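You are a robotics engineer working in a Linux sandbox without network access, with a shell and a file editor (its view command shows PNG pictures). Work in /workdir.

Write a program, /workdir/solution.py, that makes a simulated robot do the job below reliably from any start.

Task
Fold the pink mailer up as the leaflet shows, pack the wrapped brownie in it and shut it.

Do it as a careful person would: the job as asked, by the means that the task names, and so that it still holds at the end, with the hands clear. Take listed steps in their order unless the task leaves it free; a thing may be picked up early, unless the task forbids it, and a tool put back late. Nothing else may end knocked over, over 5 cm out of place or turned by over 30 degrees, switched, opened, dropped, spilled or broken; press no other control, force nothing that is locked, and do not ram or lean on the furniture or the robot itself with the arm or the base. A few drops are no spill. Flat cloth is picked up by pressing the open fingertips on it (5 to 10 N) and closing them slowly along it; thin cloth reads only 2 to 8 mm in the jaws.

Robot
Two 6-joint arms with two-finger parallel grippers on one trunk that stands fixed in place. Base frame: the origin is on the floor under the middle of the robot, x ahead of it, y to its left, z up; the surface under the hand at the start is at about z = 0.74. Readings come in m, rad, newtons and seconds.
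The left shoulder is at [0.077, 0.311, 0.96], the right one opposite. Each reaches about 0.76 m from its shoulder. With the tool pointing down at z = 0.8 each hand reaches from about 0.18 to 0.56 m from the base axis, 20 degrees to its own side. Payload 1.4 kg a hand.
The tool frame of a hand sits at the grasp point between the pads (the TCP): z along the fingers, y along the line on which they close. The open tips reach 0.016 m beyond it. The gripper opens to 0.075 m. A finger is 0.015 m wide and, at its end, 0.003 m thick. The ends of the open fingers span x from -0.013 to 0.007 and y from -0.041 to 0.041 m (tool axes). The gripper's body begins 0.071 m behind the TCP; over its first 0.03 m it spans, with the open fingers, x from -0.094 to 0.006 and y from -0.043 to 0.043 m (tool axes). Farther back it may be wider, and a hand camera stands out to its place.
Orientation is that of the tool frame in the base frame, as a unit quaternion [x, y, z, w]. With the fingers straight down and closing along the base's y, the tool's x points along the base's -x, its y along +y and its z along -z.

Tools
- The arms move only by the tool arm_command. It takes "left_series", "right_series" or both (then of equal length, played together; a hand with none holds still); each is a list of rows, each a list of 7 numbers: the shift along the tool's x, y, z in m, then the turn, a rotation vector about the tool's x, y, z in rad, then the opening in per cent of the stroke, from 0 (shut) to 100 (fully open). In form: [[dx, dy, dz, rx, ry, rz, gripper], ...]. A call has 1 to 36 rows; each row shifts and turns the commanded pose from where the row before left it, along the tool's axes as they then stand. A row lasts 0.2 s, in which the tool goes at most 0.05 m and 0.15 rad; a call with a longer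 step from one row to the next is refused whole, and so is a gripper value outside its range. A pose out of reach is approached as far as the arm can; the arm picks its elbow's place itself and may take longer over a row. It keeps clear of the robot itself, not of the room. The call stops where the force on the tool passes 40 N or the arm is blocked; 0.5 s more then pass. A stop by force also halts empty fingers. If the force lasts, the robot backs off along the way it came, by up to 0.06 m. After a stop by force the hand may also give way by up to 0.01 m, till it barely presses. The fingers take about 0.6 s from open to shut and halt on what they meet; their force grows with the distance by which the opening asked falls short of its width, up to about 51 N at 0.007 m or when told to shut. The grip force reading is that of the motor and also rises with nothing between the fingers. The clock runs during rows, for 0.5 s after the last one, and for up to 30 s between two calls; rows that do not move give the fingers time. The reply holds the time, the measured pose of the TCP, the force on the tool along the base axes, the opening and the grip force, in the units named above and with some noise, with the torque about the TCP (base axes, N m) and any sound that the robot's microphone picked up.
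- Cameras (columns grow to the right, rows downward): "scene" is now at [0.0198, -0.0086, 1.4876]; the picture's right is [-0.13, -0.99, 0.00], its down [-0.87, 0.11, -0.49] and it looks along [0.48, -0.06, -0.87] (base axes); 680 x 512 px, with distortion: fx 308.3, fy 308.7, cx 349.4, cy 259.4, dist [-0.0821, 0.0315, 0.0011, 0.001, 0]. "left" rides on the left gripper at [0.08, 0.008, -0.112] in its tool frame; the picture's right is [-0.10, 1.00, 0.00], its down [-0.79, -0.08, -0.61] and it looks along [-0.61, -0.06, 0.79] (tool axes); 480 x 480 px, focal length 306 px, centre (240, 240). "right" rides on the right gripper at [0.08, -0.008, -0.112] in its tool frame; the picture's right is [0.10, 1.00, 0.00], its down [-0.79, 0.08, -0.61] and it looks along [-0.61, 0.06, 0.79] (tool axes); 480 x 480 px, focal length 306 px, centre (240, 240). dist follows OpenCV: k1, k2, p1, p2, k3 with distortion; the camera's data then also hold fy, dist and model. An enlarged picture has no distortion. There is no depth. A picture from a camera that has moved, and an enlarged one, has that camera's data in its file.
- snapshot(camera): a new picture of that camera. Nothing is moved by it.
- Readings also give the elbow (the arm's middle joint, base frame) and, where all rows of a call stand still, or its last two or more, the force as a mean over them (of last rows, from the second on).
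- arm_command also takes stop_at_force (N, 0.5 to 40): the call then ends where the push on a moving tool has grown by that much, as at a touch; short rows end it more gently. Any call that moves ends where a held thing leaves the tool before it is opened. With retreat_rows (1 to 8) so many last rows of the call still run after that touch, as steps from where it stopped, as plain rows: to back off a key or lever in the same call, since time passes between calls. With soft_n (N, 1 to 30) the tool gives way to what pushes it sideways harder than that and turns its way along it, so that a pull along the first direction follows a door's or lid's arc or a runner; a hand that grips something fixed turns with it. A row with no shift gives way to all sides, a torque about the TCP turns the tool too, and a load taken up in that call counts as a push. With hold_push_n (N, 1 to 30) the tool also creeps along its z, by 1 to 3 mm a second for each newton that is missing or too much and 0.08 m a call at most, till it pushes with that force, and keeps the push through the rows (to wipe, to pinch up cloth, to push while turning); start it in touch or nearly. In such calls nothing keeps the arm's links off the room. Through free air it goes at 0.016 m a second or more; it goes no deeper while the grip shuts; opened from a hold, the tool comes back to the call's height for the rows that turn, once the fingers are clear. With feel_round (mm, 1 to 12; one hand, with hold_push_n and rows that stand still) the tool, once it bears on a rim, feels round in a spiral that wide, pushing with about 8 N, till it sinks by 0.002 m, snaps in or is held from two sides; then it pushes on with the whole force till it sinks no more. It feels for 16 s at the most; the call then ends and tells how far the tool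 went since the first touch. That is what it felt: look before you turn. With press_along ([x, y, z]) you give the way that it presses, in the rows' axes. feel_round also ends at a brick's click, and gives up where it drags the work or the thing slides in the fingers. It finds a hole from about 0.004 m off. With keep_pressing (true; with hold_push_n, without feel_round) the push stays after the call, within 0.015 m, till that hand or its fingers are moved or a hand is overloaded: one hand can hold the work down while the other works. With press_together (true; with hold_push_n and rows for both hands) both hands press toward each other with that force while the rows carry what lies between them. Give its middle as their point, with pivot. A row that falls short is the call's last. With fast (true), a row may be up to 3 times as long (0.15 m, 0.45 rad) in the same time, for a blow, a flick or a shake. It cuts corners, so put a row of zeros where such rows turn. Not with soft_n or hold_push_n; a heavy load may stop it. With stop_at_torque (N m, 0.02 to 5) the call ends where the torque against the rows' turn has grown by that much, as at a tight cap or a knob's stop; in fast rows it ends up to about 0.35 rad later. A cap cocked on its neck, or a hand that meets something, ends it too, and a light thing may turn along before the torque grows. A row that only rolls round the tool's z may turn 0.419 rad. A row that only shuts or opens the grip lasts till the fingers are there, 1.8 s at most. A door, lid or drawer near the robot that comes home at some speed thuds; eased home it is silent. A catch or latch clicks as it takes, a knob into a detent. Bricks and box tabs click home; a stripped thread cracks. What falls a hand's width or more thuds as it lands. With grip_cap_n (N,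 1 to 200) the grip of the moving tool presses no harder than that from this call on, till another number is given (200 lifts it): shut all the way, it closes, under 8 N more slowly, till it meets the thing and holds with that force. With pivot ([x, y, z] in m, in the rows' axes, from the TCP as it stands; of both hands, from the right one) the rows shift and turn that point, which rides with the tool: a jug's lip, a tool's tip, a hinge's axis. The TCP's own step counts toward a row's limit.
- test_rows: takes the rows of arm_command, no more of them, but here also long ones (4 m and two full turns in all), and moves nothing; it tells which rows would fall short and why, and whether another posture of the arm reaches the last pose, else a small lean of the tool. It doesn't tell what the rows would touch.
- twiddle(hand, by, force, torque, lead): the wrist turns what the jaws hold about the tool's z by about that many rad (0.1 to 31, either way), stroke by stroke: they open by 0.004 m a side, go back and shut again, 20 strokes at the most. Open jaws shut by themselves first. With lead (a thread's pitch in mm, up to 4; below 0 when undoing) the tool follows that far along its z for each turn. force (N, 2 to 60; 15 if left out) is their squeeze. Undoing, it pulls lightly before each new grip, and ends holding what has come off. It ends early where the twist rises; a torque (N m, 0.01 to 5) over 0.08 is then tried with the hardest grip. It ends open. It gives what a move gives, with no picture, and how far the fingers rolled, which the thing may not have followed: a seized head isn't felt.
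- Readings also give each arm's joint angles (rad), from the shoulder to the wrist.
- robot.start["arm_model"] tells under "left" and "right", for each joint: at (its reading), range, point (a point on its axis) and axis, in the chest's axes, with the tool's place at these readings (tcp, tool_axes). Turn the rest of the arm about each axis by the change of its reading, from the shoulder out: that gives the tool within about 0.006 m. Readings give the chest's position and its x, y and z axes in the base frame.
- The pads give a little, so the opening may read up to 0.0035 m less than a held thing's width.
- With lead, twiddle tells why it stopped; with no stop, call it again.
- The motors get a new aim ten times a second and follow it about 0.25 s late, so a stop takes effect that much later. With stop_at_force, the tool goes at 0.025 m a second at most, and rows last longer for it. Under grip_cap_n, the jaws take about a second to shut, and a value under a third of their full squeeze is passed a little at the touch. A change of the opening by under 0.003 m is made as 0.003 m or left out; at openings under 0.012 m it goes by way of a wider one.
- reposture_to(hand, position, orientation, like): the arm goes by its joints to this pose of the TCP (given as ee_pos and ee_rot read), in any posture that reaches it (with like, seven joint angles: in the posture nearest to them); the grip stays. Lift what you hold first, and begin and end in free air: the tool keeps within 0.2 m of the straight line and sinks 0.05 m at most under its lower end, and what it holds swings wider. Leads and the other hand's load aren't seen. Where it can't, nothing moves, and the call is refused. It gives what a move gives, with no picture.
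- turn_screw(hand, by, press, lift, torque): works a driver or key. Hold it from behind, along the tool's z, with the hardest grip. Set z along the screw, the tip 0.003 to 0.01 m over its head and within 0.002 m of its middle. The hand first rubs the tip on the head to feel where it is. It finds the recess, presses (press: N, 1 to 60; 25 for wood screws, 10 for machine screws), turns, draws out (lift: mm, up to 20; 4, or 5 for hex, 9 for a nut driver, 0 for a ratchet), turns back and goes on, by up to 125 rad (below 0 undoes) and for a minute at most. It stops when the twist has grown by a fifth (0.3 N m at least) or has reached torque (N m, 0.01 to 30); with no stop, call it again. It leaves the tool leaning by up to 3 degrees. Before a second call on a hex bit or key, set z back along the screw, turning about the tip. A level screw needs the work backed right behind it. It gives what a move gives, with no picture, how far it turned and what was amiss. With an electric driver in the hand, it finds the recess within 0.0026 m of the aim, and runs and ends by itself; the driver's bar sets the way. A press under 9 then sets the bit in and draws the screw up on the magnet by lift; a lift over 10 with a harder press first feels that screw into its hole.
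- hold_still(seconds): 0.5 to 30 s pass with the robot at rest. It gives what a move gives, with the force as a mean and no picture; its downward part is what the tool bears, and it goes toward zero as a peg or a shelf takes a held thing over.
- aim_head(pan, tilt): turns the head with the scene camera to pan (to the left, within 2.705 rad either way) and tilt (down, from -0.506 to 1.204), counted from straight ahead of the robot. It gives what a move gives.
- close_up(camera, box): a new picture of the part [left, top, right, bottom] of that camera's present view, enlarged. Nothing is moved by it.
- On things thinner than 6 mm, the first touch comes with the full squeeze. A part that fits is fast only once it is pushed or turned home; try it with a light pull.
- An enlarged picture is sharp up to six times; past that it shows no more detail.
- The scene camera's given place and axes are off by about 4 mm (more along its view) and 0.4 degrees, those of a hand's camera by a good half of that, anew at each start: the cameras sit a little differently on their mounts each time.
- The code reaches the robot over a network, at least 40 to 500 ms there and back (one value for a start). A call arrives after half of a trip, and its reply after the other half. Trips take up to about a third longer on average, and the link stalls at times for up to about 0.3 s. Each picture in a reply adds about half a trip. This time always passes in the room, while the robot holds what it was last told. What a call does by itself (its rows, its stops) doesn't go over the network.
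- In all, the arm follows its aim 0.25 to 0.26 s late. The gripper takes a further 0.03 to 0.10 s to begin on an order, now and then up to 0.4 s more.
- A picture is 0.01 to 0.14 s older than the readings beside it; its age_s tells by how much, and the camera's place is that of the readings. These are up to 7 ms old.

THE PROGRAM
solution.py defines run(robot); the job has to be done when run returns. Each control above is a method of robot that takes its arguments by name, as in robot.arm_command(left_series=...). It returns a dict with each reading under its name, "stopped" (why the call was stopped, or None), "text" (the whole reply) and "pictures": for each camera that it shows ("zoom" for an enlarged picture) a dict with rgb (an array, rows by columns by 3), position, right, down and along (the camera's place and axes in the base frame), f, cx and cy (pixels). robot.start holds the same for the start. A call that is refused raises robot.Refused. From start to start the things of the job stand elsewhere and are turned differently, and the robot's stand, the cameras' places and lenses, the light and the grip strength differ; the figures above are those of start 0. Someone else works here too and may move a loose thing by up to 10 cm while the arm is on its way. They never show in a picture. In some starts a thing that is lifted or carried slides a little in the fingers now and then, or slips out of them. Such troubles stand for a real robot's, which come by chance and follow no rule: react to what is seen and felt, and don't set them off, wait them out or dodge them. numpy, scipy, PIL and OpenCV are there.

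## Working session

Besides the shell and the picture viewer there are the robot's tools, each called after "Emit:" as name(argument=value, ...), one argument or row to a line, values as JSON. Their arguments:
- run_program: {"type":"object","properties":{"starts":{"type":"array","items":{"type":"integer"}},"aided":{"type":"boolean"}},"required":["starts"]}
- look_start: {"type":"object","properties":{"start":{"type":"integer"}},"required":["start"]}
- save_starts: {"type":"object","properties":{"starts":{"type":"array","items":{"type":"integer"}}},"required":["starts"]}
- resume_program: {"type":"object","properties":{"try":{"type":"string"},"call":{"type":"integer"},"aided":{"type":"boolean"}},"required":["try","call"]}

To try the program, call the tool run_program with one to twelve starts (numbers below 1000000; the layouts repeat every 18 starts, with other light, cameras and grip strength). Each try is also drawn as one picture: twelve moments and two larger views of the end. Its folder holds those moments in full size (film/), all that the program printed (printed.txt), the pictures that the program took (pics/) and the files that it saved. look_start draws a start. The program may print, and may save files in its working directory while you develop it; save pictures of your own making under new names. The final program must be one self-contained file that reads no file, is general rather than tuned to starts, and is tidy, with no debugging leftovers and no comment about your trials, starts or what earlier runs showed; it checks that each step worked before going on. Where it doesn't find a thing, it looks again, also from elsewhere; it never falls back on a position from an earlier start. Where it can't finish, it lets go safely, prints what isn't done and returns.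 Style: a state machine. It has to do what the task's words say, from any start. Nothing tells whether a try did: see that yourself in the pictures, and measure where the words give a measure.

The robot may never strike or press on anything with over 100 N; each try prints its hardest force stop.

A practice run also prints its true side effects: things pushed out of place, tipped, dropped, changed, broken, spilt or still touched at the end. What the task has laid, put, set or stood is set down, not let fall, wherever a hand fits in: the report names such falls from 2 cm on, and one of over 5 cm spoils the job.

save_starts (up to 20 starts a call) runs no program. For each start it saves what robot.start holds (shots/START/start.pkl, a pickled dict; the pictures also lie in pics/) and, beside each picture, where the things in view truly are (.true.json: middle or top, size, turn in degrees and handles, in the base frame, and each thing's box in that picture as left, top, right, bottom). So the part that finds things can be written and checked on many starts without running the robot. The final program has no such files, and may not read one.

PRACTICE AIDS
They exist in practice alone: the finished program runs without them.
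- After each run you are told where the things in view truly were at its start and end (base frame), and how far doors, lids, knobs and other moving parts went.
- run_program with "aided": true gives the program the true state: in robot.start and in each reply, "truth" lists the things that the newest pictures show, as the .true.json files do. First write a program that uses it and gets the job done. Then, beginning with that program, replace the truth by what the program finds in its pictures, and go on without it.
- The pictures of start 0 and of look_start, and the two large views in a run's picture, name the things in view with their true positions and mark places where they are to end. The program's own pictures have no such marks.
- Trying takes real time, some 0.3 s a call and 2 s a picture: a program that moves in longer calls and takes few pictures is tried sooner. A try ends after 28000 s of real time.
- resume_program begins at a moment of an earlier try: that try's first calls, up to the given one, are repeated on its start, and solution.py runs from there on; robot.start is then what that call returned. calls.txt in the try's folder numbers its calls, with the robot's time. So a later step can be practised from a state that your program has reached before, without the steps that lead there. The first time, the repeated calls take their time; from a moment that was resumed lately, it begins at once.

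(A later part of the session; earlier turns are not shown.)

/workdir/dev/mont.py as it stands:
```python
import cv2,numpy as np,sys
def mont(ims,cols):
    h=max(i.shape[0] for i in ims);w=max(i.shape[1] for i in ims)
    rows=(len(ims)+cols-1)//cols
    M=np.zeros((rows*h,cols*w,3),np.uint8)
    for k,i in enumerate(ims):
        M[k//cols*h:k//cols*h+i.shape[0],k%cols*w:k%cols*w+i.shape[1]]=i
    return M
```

Emit:
run_program(
  starts=[0],
  aided=true,
)

```text
start 0: the program ran to its end; ended at 4 s after 5 calls; force stops 0; side effects: none; picture: runs/002_start0/film.png
truly, at the start (base frame, m): pink mailer middle [0.442, 0.072, 0.741], turned -61.0 degrees; wrapped brownie middle [0.462, -0.224, 0.754], turned -48.0 degrees; pink mailer inside top [0.445, 0.074, 0.743], turned -61.0 degrees; pink mailer right front ear middle [0.421, -0.065, 0.741], turned to -0.0 degrees (shut 90.0, open 0.0); pink mailer front wall middle [0.367, 0.031, 0.741], turned to 0.0 degrees (shut 90.0, open 0.0); pink mailer left inner wall middle [0.354, 0.231, 0.741], turned to 0.0 degrees (shut 90.0, open 0.0); pink mailer right outer wall middle [0.498, -0.031, 0.741], turned to -0.0 degrees (shut 90.0, open 0.0); pink mailer right wall top middle [0.514, -0.059, 0.741], turned to 0.0 degrees (shut 90.0, open 0.0); pink mailer right inner wall middle [0.529, -0.087, 0.741], turned to 0.0 degrees (shut 90.0, open 0.0); pink mailer left wall top middle [0.37, 0.203, 0.741], turned to 0.0 degrees (shut 90.0, open 0.0); pink mailer left front ear middle [0.315, 0.128, 0.741], turned to -0.0 degrees (shut 90.0, open 0.0); pink mailer left outer wall middle [0.385, 0.175, 0.741], turned to -0.0 degrees (shut 90.0, open 0.0); pink mailer left back ear middle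 [0.463, 0.209, 0.741], turned to 0.0 degrees (shut 90.0, open 0.0); pink mailer right back ear middle [0.568, 0.016, 0.741], turned to 0.0 degrees (shut 90.0, open 0.0); pink mailer left lid wing middle [0.544, 0.24, 0.741], turned to 0.0 degrees (shut 90.0, open 0.0); pink mailer back wall middle [0.517, 0.113, 0.741], turned to -0.0 degrees (shut 90.0, open 0.0)
truly, at the end (base frame, m): pink mailer middle [0.442, 0.072, 0.741], turned -61.0 degrees; wrapped brownie middle [0.462, -0.224, 0.754], turned -48.0 degrees; pink mailer inside top [0.445, 0.074, 0.743], turned -61.0 degrees; pink mailer right front ear middle [0.421, -0.065, 0.741], turned to -0.0 degrees (shut 90.0, open 0.0); pink mailer front wall middle [0.367, 0.031, 0.741], turned to 0.0 degrees (shut 90.0, open 0.0); pink mailer left inner wall middle [0.354, 0.231, 0.741], turned to 0.0 degrees (shut 90.0, open 0.0); pink mailer right outer wall middle [0.498, -0.031, 0.741], turned to -0.0 degrees (shut 90.0, open 0.0); pink mailer right wall top middle [0.514, -0.059, 0.741], turned to 0.0 degrees (shut 90.0, open 0.0); pink mailer right inner wall middle [0.529, -0.087, 0.741], turned to 0.0 degrees (shut 90.0, open 0.0); pink mailer left wall top middle [0.37, 0.203, 0.741], turned to 0.0 degrees (shut 90.0, open 0.0); pink mailer left front ear middle [0.315, 0.128, 0.741], turned to -0.0 degrees (shut 90.0, open 0.0); pink mailer left outer wall middle [0.385, 0.175, 0.741], turned to -0.0 degrees (shut 90.0, open 0.0); pink mailer left back ear middle [0.463, 0.209, 0.741], turned to 0.0 degrees (shut 90.0, open 0.0); pink mailer right back ear middle [0.568, 0.016, 0.741], turned to 0.0 degrees (shut 90.0, open 0.0); pink mailer left lid wing middle [0.544, 0.24, 0.741], turned to 0.0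 degrees (shut 90.0, open 0.0); pink mailer back wall middle [0.517, 0.113, 0.741], turned to -0.0 degrees (shut 90.0, open 0.0)
truly, parts that move: pink mailer right front ear turns from 90 (shut) to 0 (open) degrees: -0 at the start, -0 to -0 on the way, -0 at the end; pink mailer front wall turns from 90 (shut) to 0 (open) degrees: 0 at the start, 0 to 0 on the way, 0 at the end; pink mailer left inner wall turns from 90 (shut) to 0 (open) degrees: 0 at the start, 0 to 0 on the way, 0 at the end; pink mailer right outer wall turns from 90 (shut) to 0 (open) degrees: -0 at the start, -0 to -0 on the way, -0 at the end; pink mailer right wall top turns from 90 (shut) to 0 (open) degrees: 0 at the start, 0 to 0 on the way, 0 at the end; pink mailer right inner wall turns from 90 (shut) to 0 (open) degrees: 0 at the start, 0 to 0 on the way, 0 at the end; pink mailer left wall top turns from 90 (shut) to 0 (open) degrees: 0 at the start, 0 to 0 on the way, 0 at the end; pink mailer left front ear turns from 90 (shut) to 0 (open) degrees: -0 at the start, -0 to -0 on the way, -0 at the end
leaf {'position': array([ 0.0198, -0.0085,  1.4876]), 'right': array([-0.1285, -0.9917,  0.    ]), 'down': array([-0.8651,  0.1121, -0.4889]), 'along': array([ 0.4848, -0.0628, -0.8723]), 'f': 1275.6, 'cx': 554.5, 'cy': 851.8, 'age_s': 0.028, 'rgb': (513, 680, 3)} ['stopped', 'text', '4.14 times; it has an f, cx and cy of its own', 'truth', 'pictures'] 4.14 times; it has an f, cx and cy of its own
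leaf1 {'position': array([ 0.0198, -0.0085,  1.4876]), 'right': array([-0.1285, -0.9917,  0.    ]), 'down': array([-0.8651,  0.1121, -0.4889]), 'along': array([ 0.4848, -0.0628, -0.8723]), 'f': 2765.3, 'cx': 1133.0, 'cy': 1767.0, 'age_s': 0.04, 'rgb': (513, 680, 3)} ['stopped', 'text', '8.97 times; it has an f, cx and cy of its own', 'truth', 'pictures'] 8.97 times; it has an f, cx and cy of its own
leaf2 {'position': array([ 0.0198, -0.0085,  1.4876]), 'right': array([-0.1285, -0.9917,  0.    ]), 'down': array([-0.8651,  0.1121, -0.4889]), 'along': array([ 0.4848, -0.0628, -0.8723]), 'f': 2827.6, 'cx': 505.9, 'cy': 1792.1, 'age_s': 0.028, 'rgb': (513, 680, 3)} ['stopped', 'text', '9.17 times; it has an f, cx and cy of its own', 'truth', 'pictures'] 9.17 times; it has an f, cx and cy of its own
leaf3 {'position': array([ 0.0198, -0.0085,  1.4876]), 'right': array([-0.1285, -0.9917,  0.    ]), 'down': array([-0.8651,  0.1121, -0.4889]), 'along': array([ 0.4848, -0.0628, -0.8723]), 'f': 1948.2, 'cx': 765.9, 'cy': 1111.9, 'age_s': 0.046, 'rgb': (513, 680, 3)} ['stopped', 'text', '6.32 times; it has an f, cx and cy of its own', 'truth', 'pictures'] 6.32 times; it has an f, cx and cy of its own
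blank {'position': array([ 0.0198, -0.0085,  1.4876]), 'right': array([-0.1285, -0.9917,  0.    ]), 'down': array([-0.8651,  0.1121, -0.4889]), 'along': array([ 0.4848, -0.0628, -0.8723]), 'f': 1035.2, 'cx': 519.0, 'cy': 272.1, 'age_s': 0.044, 'rgb': (513, 680, 3)} ['stopped', 'text', '3.36 times; it has an f, cx and cy of its own', 'truth', 'pictures'] 3.36 times; it has an f, cx and cy of its own
```

```bash
cd /workdir; ls -R runs/002_start0; cat runs/002_start0/calls.txt
```

```text
runs/002_start0:
blank.png
calls.txt
film
film.png
leaf.png
leaf1.png
leaf2.png
leaf3.png
pics
printed.txt
solution.py

runs/002_start0/film:
00_0s.png
01_0s.png
02_0s.png
03_0s.png
04_0s.png
05_0s.png
06_4s.png
07_4s.png
08_4s.png
09_4s.png
10_4s.png
11_4s.png

runs/002_start0/pics:
000_left.json
000_left.png
000_right.json
000_right.png
000_scene.json
000_scene.png
001_zoom.json
001_zoom.png
002_zoom.json
002_zoom.png
003_zoom.json
003_zoom.png
004_zoom.json
004_zoom.png
005_zoom.json
005_zoom.png
1 0.4 s close_up
2 1.1 s close_up
3 1.9 s close_up
4 2.8 s close_up
5 3.6 s close_up
```

View /workdir/runs/002_start0/leaf.png

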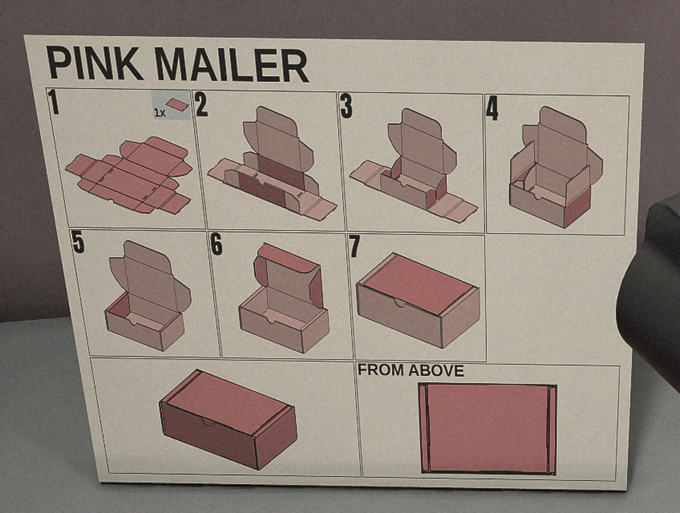

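View /workdir/runs/002_start0/leaf1.png

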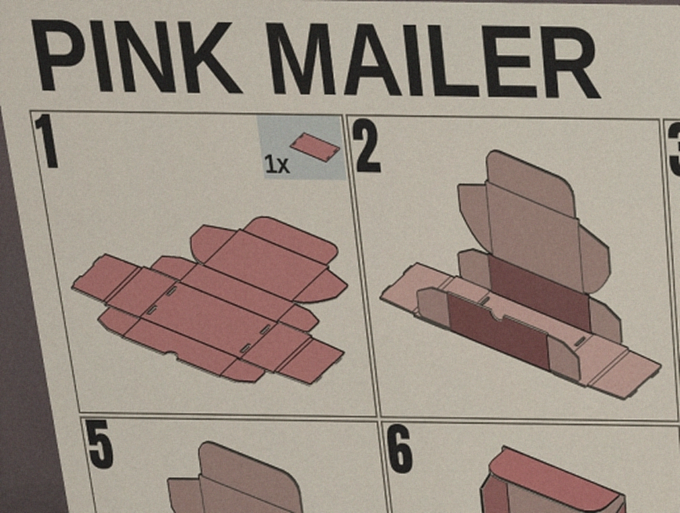

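View /workdir/runs/002_start0/blank.png

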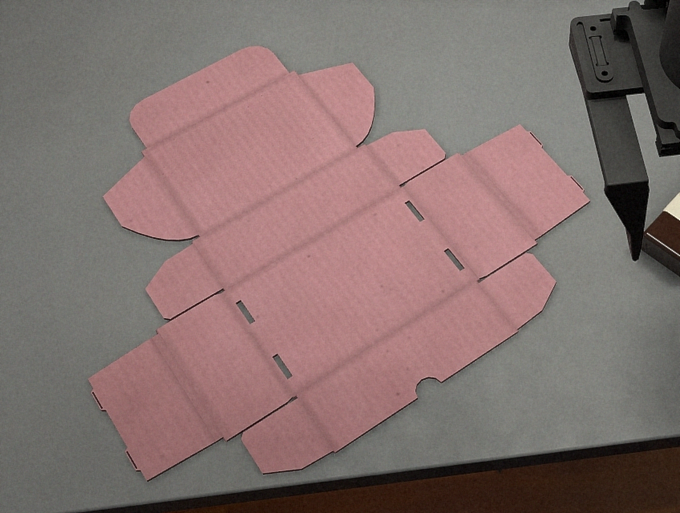

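View /workdir/runs/002_start0/film.png

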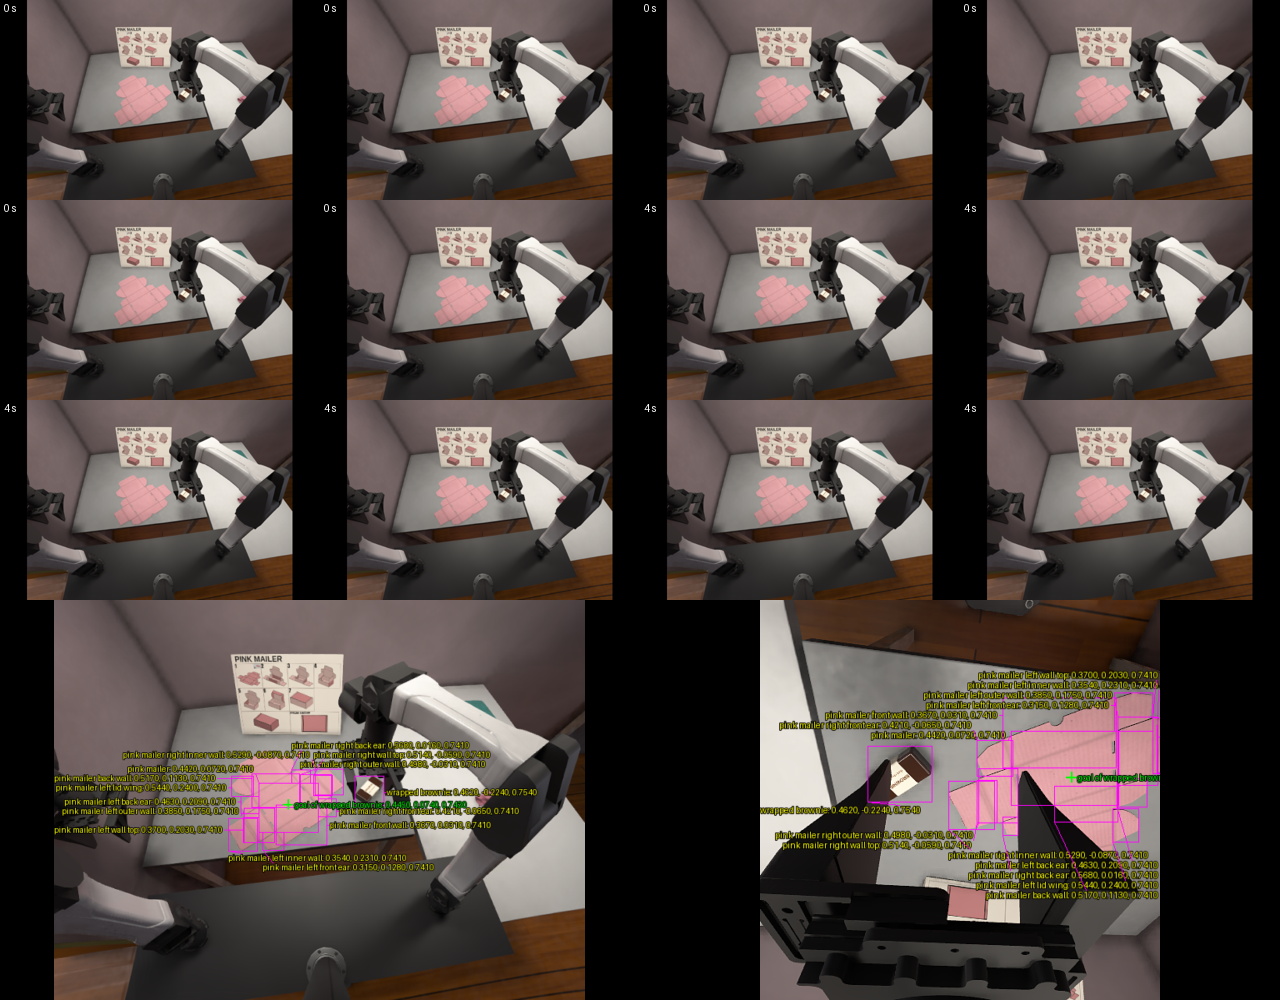

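```bash
cd /workdir; cat > dev/geo.py <<'E'
import json,pickle,numpy as np,cv2,sys
sys.path.insert(0,'dev')
from mont import mont
acc={}
for s in range(18):
    T={}
    for c in ('scene','left','right'):
        for t in json.load(open(f'shots/{s}/pics/000_{c}.true.json'))['things']: T[t['name']]=t
    m=T['pink mailer'];c=np.array(m['centre'])
    a=T.get('pink mailer right outer wall');b=T.get('pink mailer left outer wall')
    y=np.radians(m['yaw'])
    if a and b:
        d=np.array(a['centre'])-b['centre'];y=np.arctan2(d[1],d[0])
    R=np.array([[np.cos(y),np.sin(y),0],[-np.sin(y),np.cos(y),0],[0,0,1]])
    for n,t in T.items():
        for k in('centre','pivot','top','handles'):
            if k in t and 'brown' not in n: acc.setdefault((n,k),[]).append(R@(np.array(t[k]).reshape(-1)[:3]-c))
for k,v in sorted(acc.items()): print(k,len(v),np.round(np.mean(v,0)*1000,1))
# rectify zoom
p=json.load(open('runs/002_start0/pics/005_zoom.json'));im=cv2.imread('runs/002_start0/blank.png')
def proj(p,P):
    d=P-np.array(p['position']);z=d@np.array(p['along']);x=d@np.array(p['right'])/z;y=d@np.array(p['down'])/z
    if 'dist' in p:
        k1,k2,p1,p2,k3=p['dist'];r=x*x+y*y;g=1+k1*r+k2*r*r+k3*r**3
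        x,y=x*g+2*p1*x*y+p2*(r+2*x*x),y*g+p1*(r+2*y*y)+2*p2*x*y
    return x*p['f']+p['cx'],y*p.get('fy',p['f'])+p['cy']
y=np.radians(-61.2);U,V=np.meshgrid(np.arange(-240,240,.4)/1000,np.arange(300,-140,-.4)/1000)
P=np.stack([.442+U*np.cos(y)-V*np.sin(y),.072+U*np.sin(y)+V*np.cos(y),U*0+.743],-1)
a,b=proj(p,P);o=cv2.remap(im,a.astype('f4'),b.astype('f4'),cv2.INTER_CUBIC)
for k in range(-240,300,20):
    cv2.line(o,(int((k+240)/.4),0),(int((k+240)/.4),12),(0,255,0));cv2.putText(o,str(k),(int((k+240)/.4)-12,24),0,.35,(0,255,0))
    cv2.line(o,(0,int((300-k)/.4)),(12,int((300-k)/.4)),(0,255,0));cv2.putText(o,str(k),(14,int((300-k)/.4)+4),0,.35,(0,255,0))
cv2.imwrite('view/rect.png',o)
ims=[]
for s in range(18):
    p=json.load(open(f'shots/{s}/pics/000_scene.json'));im=cv2.imread(f'shots/{s}/pics/000_scene.png')
    Y,X=np.meshgrid(np.arange(.7,-.6,-.004),np.arange(1.0,0,-.004));a,b=proj(p,np.stack([X,Y,X*0+.74],-1))
    o=cv2.remap(im,a.astype('f4'),b.astype('f4'),cv2.INTER_LINEAR)
    for x in(.2,.4,.6,.8):
        for y in(-.4,-.2,0,.2,.4,.6): cv2.circle(o,(int((.7-y)/.004),int((1-x)/.004)),2 if y else 3,(0,255,0) if y else (0,255,255),-1)
    cv2.putText(o,str(s),(5,20),0,.7,(0,255,0),2);ims.append(o)
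cv2.imwrite('view/tops.png',mont(ims,5))
E
python3 dev/geo.py; python3 -c "
import mujoco;print(mujoco.__version__)"; MUJOCO_GL=osmesa python3 -c "
import mujoco
m=mujoco.MjModel.from_xml_string('<mujoco><worldbody><geom size=\"1\"/></worldbody></mujoco>')
r=mujoco.Renderer(m);print('osmesa ok')" 2>&1 | tail -1;  MUJOCO_GL=egl python3 -c "
import mujoco
m=mujoco.MjModel.from_xml_string('<mujoco><worldbody><geom size=\"1\"/></worldbody></mujoco>')
r=mujoco.Renderer(m);print('egl ok')" 2>&1 | tail -1; which gcc g++ cc
```

```text
('pink mailer', 'centre') 18 [0. 0. 0.]
('pink mailer back wall', 'centre') 18 [ 0.1 85.5  0. ]
('pink mailer back wall', 'pivot') 18 [ 0.  56.4  0. ]
('pink mailer front wall', 'centre') 17 [ -0.2 -85.2   0. ]
('pink mailer front wall', 'pivot') 17 [ -0.2 -56.7   0. ]
('pink mailer inside', 'top') 18 [0.2 4.  2. ]
('pink mailer left back ear', 'centre') 18 [-109.8   84.     0. ]
('pink mailer left back ear', 'handles') 18 [-129.4   80.3    0. ]
('pink mailer left back ear', 'pivot') 18 [-84.9  86.2   0. ]
('pink mailer left front ear', 'centre') 18 [-110.   -84.2    0. ]
('pink mailer left front ear', 'handles') 18 [-129.3  -80.2    0. ]
('pink mailer left front ear', 'pivot') 18 [-85.  -86.4   0. ]
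('pink mailer left inner wall', 'centre') 18 [-181.7    0.     0. ]
('pink mailer left inner wall', 'handles') 18 [-202.5    0.     0. ]
('pink mailer left inner wall', 'pivot') 18 [-153.1    0.     0. ]
('pink mailer left lid wing', 'centre') 13 [-98.1 170.4   0. ]
('pink mailer left lid wing', 'handles') 13 [-117.9  182.     0. ]
('pink mailer left lid wing', 'pivot') 13 [-76.7 167.8   0. ]
('pink mailer left outer wall', 'centre') 18 [-117.5   -0.2    0. ]
('pink mailer left outer wall', 'pivot') 18 [-88.2  -0.1   0. ]
('pink mailer left wall top', 'centre') 18 [-1.499e+02 -1.000e-01  0.000e+00]
('pink mailer left wall top', 'pivot') 18 [-1.464e+02 -1.000e-01  0.000e+00]
('pink mailer lid', 'centre') 12 [  0.  169.4   0. ]
('pink mailer lid', 'pivot') 12 [1.000e-01 1.145e+02 0.000e+00]
('pink mailer right back ear', 'centre') 14 [110.   83.8   0. ]
('pink mailer right back ear', 'handles') 14 [129.5  79.9   0. ]
('pink mailer right back ear', 'pivot') 14 [85.  85.9  0. ]
('pink mailer right front ear', 'centre') 16 [109.7 -84.4   0. ]
('pink mailer right front ear', 'handles') 16 [129.4 -80.6   0. ]
('pink mailer right front ear', 'pivot') 16 [ 84.8 -86.4   0. ]
('pink mailer right inner wall', 'centre') 13 [ 1.816e+02 -1.000e-01  0.000e+00]
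('pink mailer right inner wall', 'handles') 13 [ 2.023e+02 -1.000e-01  0.000e+00]
('pink mailer right inner wall', 'pivot') 13 [153.   -0.3   0. ]
('pink mailer right lid wing', 'centre') 5 [ 98.1 169.9   0. ]
('pink mailer right lid wing', 'handles') 5 [118.  181.7   0. ]
('pink mailer right lid wing', 'pivot') 5 [ 77.  167.5   0. ]
('pink mailer right outer wall', 'centre') 18 [117.5  -0.2   0. ]
('pink mailer right outer wall', 'pivot') 18 [88.4 -0.3  0. ]
('pink mailer right wall top', 'centre') 17 [149.8  -0.3   0. ]
('pink mailer right wall top', 'pivot') 17 [146.1  -0.3   0. ]
('pink mailer tuck flap', 'centre') 1 [  1.  249.1   0. ]
('pink mailer tuck flap', 'handles') 1 [  1.2 267.1   0. ]
('pink mailer tuck flap', 'pivot') 1 [  0.7 223.8   0. ]
3.10.0
AttributeError: 'NoneType' object has no attribute 'glGetError'
AttributeError: 'NoneType' object has no attribute 'eglQueryString'which: no gcc in (/usr/local/sbin:/usr/local/bin:/usr/sbin:/usr/bin:/sbin:/bin)
which: no g++ in (/usr/local/sbin:/usr/local/bin:/usr/sbin:/usr/bin:/sbin:/bin)
which: no cc in (/usr/local/sbin:/usr/local/bin:/usr/sbin:/usr/bin:/sbin:/bin)
```

View /workdir/view/rect.png

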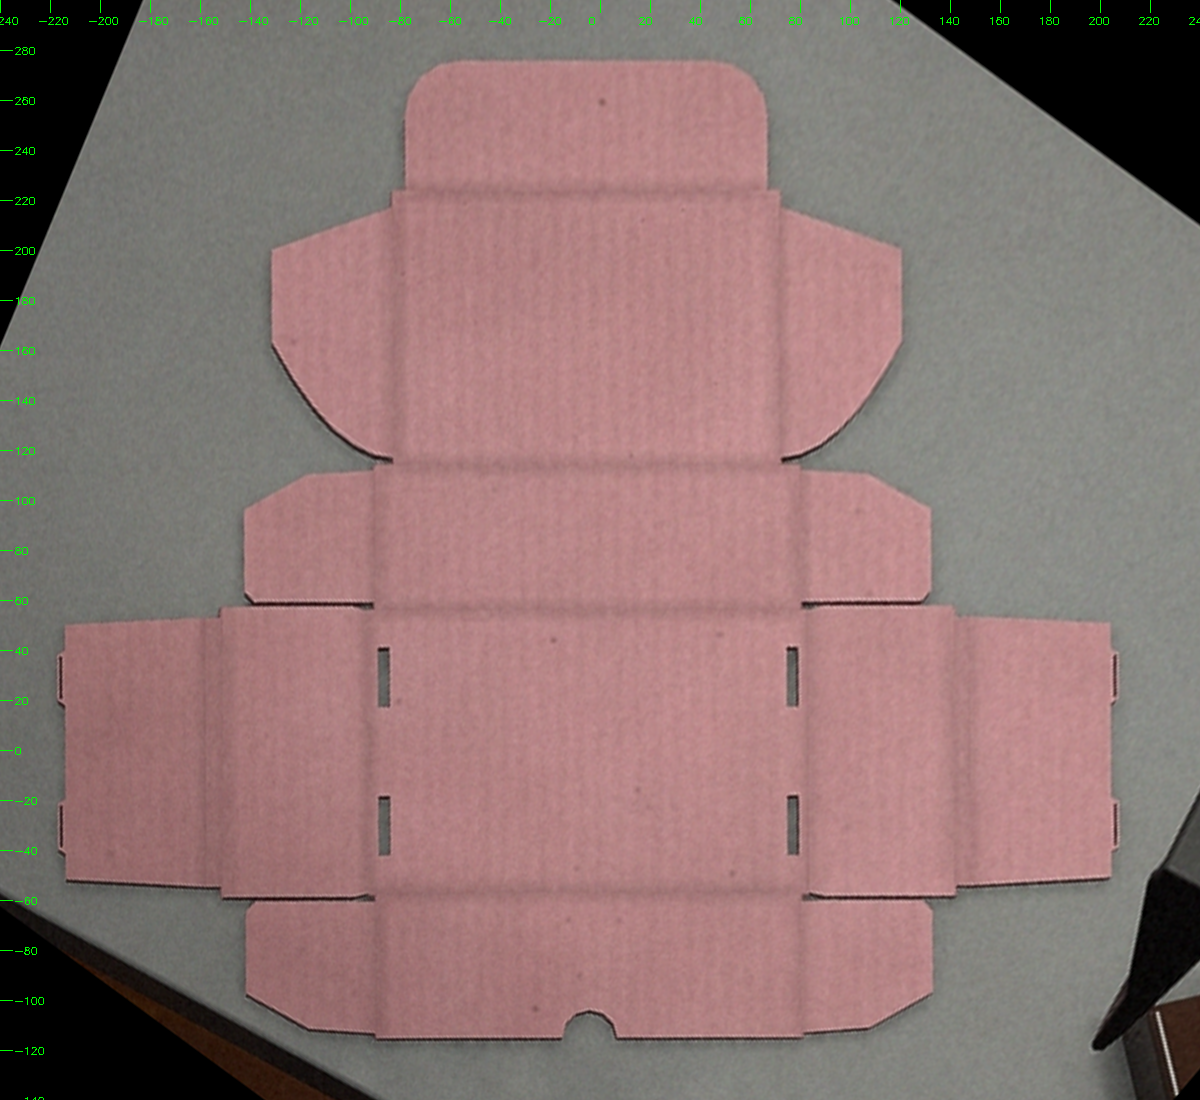

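View /workdir/view/tops.png

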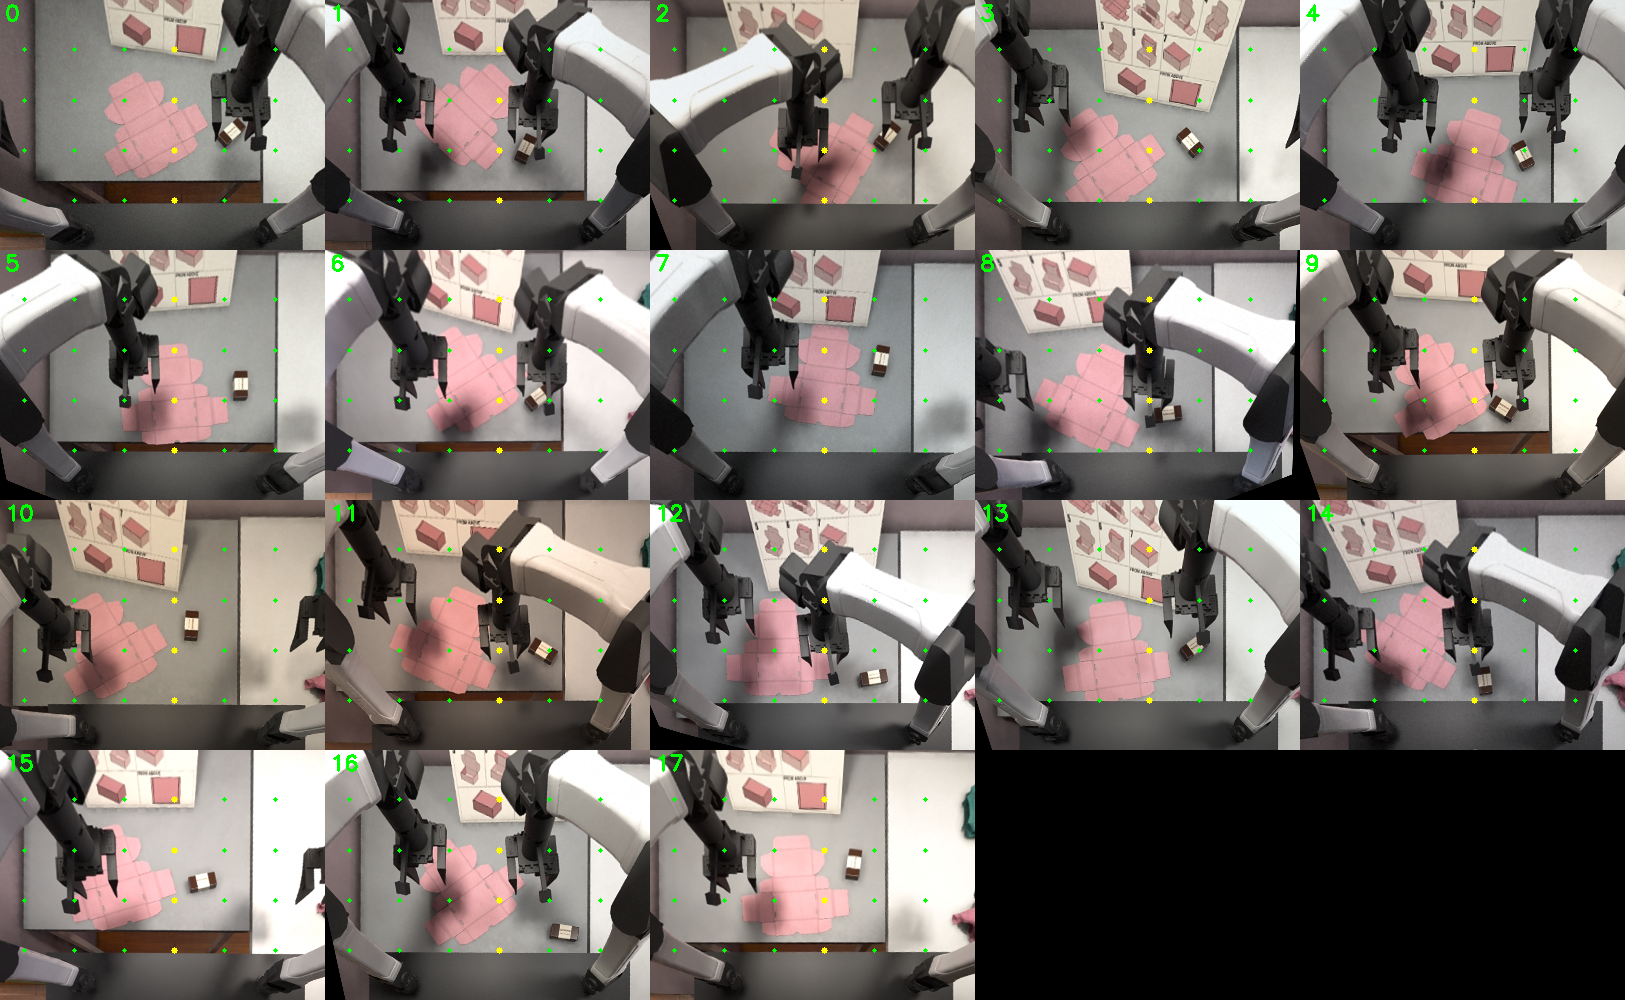

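```bash
cd /workdir
cat > dev/kin.py <<'E'
import numpy as np, pickle
from scipy.spatial.transform import Rotation as Ro
def rot(v): return Ro.from_rotvec(v).as_matrix()
class Kin:
    def __init__(s,m,chest=(0,0,.96)):
        k=[0,1,3,4,5,6]
        s.at=np.array(m['at'])[k];s.rng=np.array(m['range'])[k];s.pt=np.array(m['point'])[k]+chest
        s.ax=np.array(m['axis'])[k];s.ax/=np.linalg.norm(s.ax,axis=1)[:,None]
        s.p0=np.array(m['tcp'])+chest;s.R0=Ro.from_matrix(np.array(m['tool_axes']).T).as_matrix()
    def fk(s,q,full=False):
        R=np.eye(3);t=np.zeros(3);A=[];P=[]
        for i in range(6):
            A.append(R@s.ax[i]);P.append(R@s.pt[i]+t)
            r=rot(s.ax[i]*(q[i]-s.at[i]));t=R@(s.pt[i]-r@s.pt[i])+t;R=R@r
        p=R@s.p0+t
        if full:
            A=np.array(A);P=np.array(P)
            return p,R@s.R0,np.vstack([np.cross(A,p-P).T,A.T]),P
        return p,R@s.R0
    def ik(s,p,R,q=None,n=60):
        q=np.array(s.at if q is None else q,float)
        for _ in range(n):
            a,B,J,_P=s.fk(q,True);e=np.r_[p-a,Ro.from_matrix(R@B.T).as_rotvec()]
            if np.abs(e).max()<1e-5:break
            W=np.diag([1,1,1,.2,.2,.2]);Jw=W@J
            d=np.linalg.solve(Jw.T@Jw+1e-5*np.eye(6),Jw.T@W@e);d*=min(1,.4/np.abs(d).max())
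            q=np.clip(q+d,s.rng[:,0],s.rng[:,1])
        return q,np.linalg.norm(e[:3])+.1*np.linalg.norm(e[3:])
def load(s=0):
    d=pickle.load(open(f'/workdir/shots/{s}/start.pkl','rb'))
    return {h:Kin(d['arm_model'][h]) for h in('left','right')}
def frame(z,x):
    z=np.array(z,float);z/=np.linalg.norm(z);x=np.array(x,float);x-=z*(x@z);x/=np.linalg.norm(x)
    return np.c_[x,np.cross(z,x),z]
if __name__=='__main__':
    K=load();k=K['right'];np.set_printoptions(precision=2,suppress=True)
    for nm,R in dict(down=frame([0,0,-1],[-1,0,0]),down_camleft=frame([0,0,-1],[0,1,0]),down_camright=frame([0,0,-1],[0,-1,0]),
        fwd45=frame([1,0,-1],[-1,0,0]),left45_camdown=frame([0,1,-1],[0,-1,0]),left45_camup=frame([0,1,-1],[0,1,0]),left45_cambk=frame([0,1,-1],[-1,0,0]),back30=frame([-.5,0,-.87],[-1,0,0])).items():
        print(nm)
        for x in np.arange(.7,.1,-.1):
            row=''
            for y in np.arange(.3,-.45,-.1):
                q,e=k.ik(np.array([x,y,.76]),R);row+=' %4.2f'%np.min(np.minimum(q-k.rng[:,0],k.rng[:,1]-q)) if e<1e-3 else '    .'
            print('%.1f'%x,row)
E
python3 dev/kin.py
```

```text
down
0.7     .    .    .    .    .    .    .    .
0.6     .    .    .    .    .    .    .    .
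0.5     .    .    .    . 0.34 0.53 0.58 0.53
0.4     .    .    . 0.56 0.76 0.87 0.90 0.87
0.3     .    . 0.55 0.82 0.99 0.84 0.76 0.84
0.2     . 0.21 0.74 0.98 0.70 0.44 0.34 0.44
down_camleft
0.7     .    .    .    .    .    .    .    .
0.6     .    .    .    .    .    .    .    .
0.5     .    .    .    . 0.15 0.36 0.59 0.66
0.4     .    .    .    . 0.06 0.33 0.62 0.89
0.3     .    .    .    .    . 0.26 0.58 0.74
0.2     .    .    .    .    . 0.11 0.19 0.41
down_camright
0.7     .    .    .    .    .    .    .    .
0.6     .    .    .    .    .    .    .    .
0.5     .    .    .    . 0.48 0.66 0.59 0.36
0.4     .    .    . 0.58 0.81 0.89 0.62 0.33
0.3     .    . 0.47 0.80 1.00 0.74 0.58 0.26
0.2     .    . 0.65 0.93 0.75 0.41 0.19 0.11
fwd45
0.7     .    .    .    .    . 0.80 0.85 0.80
0.6     .    .    . 0.89 1.08 1.18 1.21 1.18
0.5     .    . 0.91 1.06 1.10 0.89 0.82 0.89
0.4     . 0.51 0.90 0.97 0.72 0.48 0.39 0.48
0.3     . 0.79 0.81 0.85 0.44 0.12    . 0.12
0.2     . 0.64 0.68 0.74 0.34    .    .    .
left45_camdown
0.7     .    .    .    .    .    .    .    .
0.6     .    .    .    . 0.16    .    .    .
0.5     .    . 0.87 0.85 0.78 0.53 0.22    .
0.4     . 0.92 0.99 0.89 0.80 0.54 0.14    .
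0.3  0.75 1.14 1.05 0.73 0.54 0.54 0.02    .
0.2  0.95 1.25 0.79 0.42 0.14 0.12    .    .
left45_camup
0.7     .    .    .    .    .    .    .    .
0.6     .    .    .    . 0.22    .    .    .
0.5     .    .    . 0.04 0.33 0.64 0.43    .
0.4     .    .    .    . 0.28 0.69 0.70 0.34
0.3     .    .    .    . 0.20 0.65 0.86 0.51
0.2     .    .    .    . 0.01 0.29 0.61 0.60
left45_cambk
0.7     .    .    .    .    .    .    .    .
0.6     .    .    .    .    .    .    .    .
0.5     .    . 0.58 0.81 0.76 0.64 0.29    .
0.4     . 0.81 0.93 0.84 0.77 0.75 0.64 0.29
0.3  0.73 0.97 1.01 0.83 0.71 0.75 0.82 0.48
0.2  0.75 0.82 0.78 0.46 0.28 0.35 0.61 0.58
back30
0.7     .    .    .    .    .    .    .    .
0.6     .    .    .    .    .    .    .    .
0.5     .    .    .    .    .    .    .    .
0.4     .    .    .    .    . 0.06 0.11 0.06
0.3     .    .    . 0.20 0.38 0.47 0.49 0.47
0.2     .    . 0.30 0.56 0.69 0.75 0.77 0.75
```

```bash
cd /workdir; cat > solution.py <<'E'
import cv2, numpy as np, time
from scipy.spatial.transform import Rotation as Ro
np.set_printoptions(precision=4,suppress=True,linewidth=200)
def run(robot):
    t0=time.time()
    def show(n,r,h='right'):
        print(n,'wall %.1f'%(time.time()-t0),'t',r['t'],r[h+'_ee_pos'],r[h+'_ee_rot'],r[h+'_force'],r[h+'_finger_gap'],r['stopped'],list(r.get('pictures',{})),len(r.get('truth',{}).get('things',[])) if isinstance(r.get('truth'),dict) else len(r.get('truth',[])))
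    show('start',robot.start)
    Z=[0,0,0,0,0,0,100]
    for k in range(3):
        r=robot.arm_command(right_series=[Z]*2);show('zero',r)
    print(r['text']);print(r.keys())
    for k in range(2):
        r=robot.arm_command(right_series=[[0,.04,0,0,0,0,100]]*5);show('+y',r)
        r=robot.arm_command(right_series=[[0,-.04,0,0,0,0,100]]*5);show('-y',r)
    r=robot.arm_command(right_series=[[0,.04,0,0,0,0,100]]*5);show('+y',r)
    for k in range(6):
        r=robot.arm_command(right_series=[[0,0,.002,0,0,0,100]]);show('dn2',r)
    for k in range(6):
        r=robot.arm_command(right_series=[[0,0,-.002,0,0,0,100]]);show('up2',r)
    for k in range(6):
        r=robot.arm_command(right_series=[[.002,0,0,0,0,0,100]]);show('x2',r)
    r=robot.arm_command(right_series=[Z]*36);show('zero36',r)
    r=robot.hold_still(seconds=10);show('hold',r)
    r=robot.snapshot(camera='right');print('snap %.1f'%(time.time()-t0),r.keys())
    r=robot.test_rows(right_series=[[0,.4,0,0,0,0,100]]);print(r)
E
```

```text
(no output)
```

Emit:
run_program(
  starts=[5],
  aided=true,
)

```text
start 5: the program ran to its end; ended at 48 s after 30 calls; force stops 0; side effects: none; picture: runs/003_start5/film.png
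truly, at the start (base frame, m): pink mailer middle [0.341, 0.004, 0.741], turned -85.0 degrees; wrapped brownie middle [0.446, -0.252, 0.754], turned -179.0 degrees; pink mailer inside top [0.345, 0.005, 0.743], turned -85.0 degrees; pink mailer left outer wall middle [0.33, 0.121, 0.741], turned to -0.0 degrees (shut 90.0, open 0.0); pink mailer left wall top middle [0.327, 0.153, 0.741], turned to 0.0 degrees (shut 90.0, open 0.0); pink mailer left front ear middle [0.247, 0.106, 0.741], turned to -0.0 degrees (shut 90.0, open 0.0); pink mailer left inner wall middle [0.324, 0.185, 0.741], turned to 0.0 degrees (shut 90.0, open 0.0); pink mailer left back ear middle [0.415, 0.121, 0.741], turned to 0.0 degrees (shut 90.0, open 0.0); pink mailer front wall middle [0.256, -0.003, 0.741], turned to 0.0 degrees (shut 90.0, open 0.0); pink mailer back wall middle [0.426, 0.012, 0.741], turned to -0.0 degrees (shut 90.0, open 0.0); pink mailer left lid wing middle [0.501, 0.117, 0.741], turned to 0.0 degrees (shut 90.0, open 0.0); pink mailer lid middle [0.509, 0.02, 0.741], turned to -0.0 degrees (shut 90.0, open 0.0); pink mailer right outer wall middle [0.351, -0.113, 0.741], turned to -0.0 degrees (shut 90.0, open 0.0); pink mailer right front ear middle [0.267, -0.113, 0.741], turned to -0.0 degrees (shut 90.0, open 0.0); pink mailer right back ear middle [0.434, -0.098, 0.741], turned to 0.0 degrees (shut 90.0, open 0.0); pink mailer right wall top middle [0.354, -0.145, 0.741], turned to 0.0 degrees (shut 90.0, open 0.0)
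truly, at the end (base frame, m): pink mailer middle [0.341, 0.004, 0.741], turned -85.0 degrees; wrapped brownie middle [0.446, -0.252, 0.754], turned -179.0 degrees; pink mailer inside top [0.345, 0.005, 0.743], turned -85.0 degrees; pink mailer left outer wall middle [0.33, 0.121, 0.741], turned to -0.0 degrees (shut 90.0, open 0.0); pink mailer left wall top middle [0.327, 0.153, 0.741], turned to 0.0 degrees (shut 90.0, open 0.0); pink mailer left front ear middle [0.247, 0.106, 0.741], turned to -0.0 degrees (shut 90.0, open 0.0); pink mailer left inner wall middle [0.324, 0.185, 0.741], turned to 0.0 degrees (shut 90.0, open 0.0); pink mailer left back ear middle [0.415, 0.121, 0.741], turned to 0.0 degrees (shut 90.0, open 0.0); pink mailer front wall middle [0.256, -0.003, 0.741], turned to 0.0 degrees (shut 90.0, open 0.0); pink mailer back wall middle [0.426, 0.012, 0.741], turned to -0.0 degrees (shut 90.0, open 0.0); pink mailer left lid wing middle [0.501, 0.117, 0.741], turned to 0.0 degrees (shut 90.0, open 0.0); pink mailer right inner wall middle [0.357, -0.177, 0.741], turned to 0.0 degrees (shut 90.0, open 0.0); pink mailer lid middle [0.509, 0.02, 0.741], turned to -0.0 degrees (shut 90.0, open 0.0); pink mailer right outer wall middle [0.351, -0.113, 0.741], turned to -0.0 degrees (shut 90.0, open 0.0); pink mailer right front ear middle [0.267, -0.113, 0.741], turned to -0.0 degrees (shut 90.0, open 0.0); pink mailer right wall top middle [0.354, -0.145, 0.741], turned to 0.0 degrees (shut 90.0, open 0.0)
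truly, parts that move: pink mailer left outer wall turns from 90 (shut) to 0 (open) degrees: -0 at the start, -0 to -0 on the way, -0 at the end; pink mailer left wall top turns from 90 (shut) to 0 (open) degrees: 0 at the start, 0 to 0 on the way, 0 at the end; pink mailer left front ear turns from 90 (shut) to 0 (open) degrees: -0 at the start, -0 to -0 on the way, -0 at the end; pink mailer left inner wall turns from 90 (shut) to 0 (open) degrees: 0 at the start, 0 to 0 on the way, 0 at the end; pink mailer left back ear turns from 90 (shut) to 0 (open) degrees: 0 at the start, 0 to 0 on the way, 0 at the end; pink mailer front wall turns from 90 (shut) to 0 (open) degrees: 0 at the start, 0 to 0 on the way, 0 at the end; pink mailer back wall turns from 90 (shut) to 0 (open) degrees: -0 at the start, -0 to -0 on the way, -0 at the end; pink mailer left lid wing turns from 90 (shut) to 0 (open) degrees: 0 at the start, 0 to 0 on the way, 0 at the end
 [90.0, 0.0]}, {'name': 'pink mailer left wall top', 'centre': [0.327, 0.153, 0.741], 'moves': 'turns', 'axis': [1.0, 0.09, 0.0], 'pivot': [0.327, 0.15, 0.741], 'now': 0.0, 'shut_open': [90.0, 0.0]}, {'name': 'pink mailer left front ear', 'centre': [0.247, 0.106, 0.741], 'handles': [[0.249, 0.126, 0.741]], 'moves': 'turns', 'axis': [1.0, 0.09, 0.0], 'pivot': [0.247, 0.081, 0.741], 'now': -0.0, 'shut_open': [90.0, 0.0]}, {'name': 'pink mailer left inner wall', 'centre': [0.324, 0.185, 0.741], 'handles': [[0.322, 0.206, 0.741]], 'moves': 'turns', 'axis': [1.0, 0.09, 0.0], 'pivot': [0.327, 0.157, 0.741], 'now': 0.0, 'shut_open': [90.0, 0.0]}, {'name': 'pink mailer left back ear', 'centre': [0.415, 0.121, 0.741], 'handles': [[0.409, 0.14, 0.741]], 'moves': 'turns', 'axis': [1.0, 0.09, 0.0], 'pivot': [0.419, 0.097, 0.741], 'now':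 0.0, 'shut_open': [90.0, 0.0]}, {'name': 'pink mailer front wall', 'centre': [0.256, -0.003, 0.741], 'moves': 'turns', 'axis': [-0.09, 1.0, 0.0], 'pivot': [0.284, -0.001, 0.741], 'now': 0.0, 'shut_open': [90.0, 0.0]}, {'name': 'pink mailer back wall', 'centre': [0.426, 0.012, 0.741], 'moves': 'turns', 'axis': [0.09, -1.0, 0.0], 'pivot': [0.397, 0.009, 0.741], 'now': -0.0, 'shut_open': [90.0, 0.0]}, {'name': 'pink mailer left lid wing', 'centre': [0.501, 0.117, 0.741], 'handles': [[0.511, 0.138, 0.741]], 'moves': 'turns', 'axis': [1.0, 0.09, 0.0], 'pivot': [0.501, 0.096, 0.741], 'now': 0.0, 'shut_open': [90.0, 0.0]}, {'name': 'pink mailer right inner wall', 'centre': [0.357, -0.177, 0.741], 'handles': [[0.359, -0.197, 0.741]], 'moves': 'turns', 'axis': [-1.0, -0.09, 0.0], 'pivot': [0.354, -0.148, 0.741], 'now': 0.0, 'shut_open': [90.0, 0.0]}, {'name': 'pink mailer lid', 'centre': [0.509, 0.02, 0.741], 'moves': 'turns', 'axis': [0.09, -1.0, 0.0], 'pivot': [0.455, 0.015, 0.741], 'now': -0.0, 'shut_open': [90.0, 0.0]}, {'name': 'pink mailer right outer wall', 'centre': [0.351, -0.113, 0.741], 'moves': 'turns', 'axis': [-1.0, -0.09, 0.0], 'pivot': [0.349, -0.084, 0.741], 'now': -0.0, 'shut_open': [90.0, 0.0]}, {'name': 'pink mailer right front ear', 'centre': [0.267, -0.113, 0.741], 'handles': [[0.272, -0.132, 0.741]], 'moves': 'turns', 'axis': [-1.0, -0.09, 0.0], 'pivot': [0.262, -0.088, 0.741], 'now': -0.0, 'shut_open': [90.0, 0.0]}, {'name': 'pink mailer right wall top', 'centre': [0.354, -0.145, 0.741], 'moves': 'turns', 'axis': [-1.0, -0.09, 0.0], 'pivot': [0.354, -0.141, 0.741], 'now': 0.0, 'shut_open': [90.0, 0.0]}], 'pictures': {}}
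```

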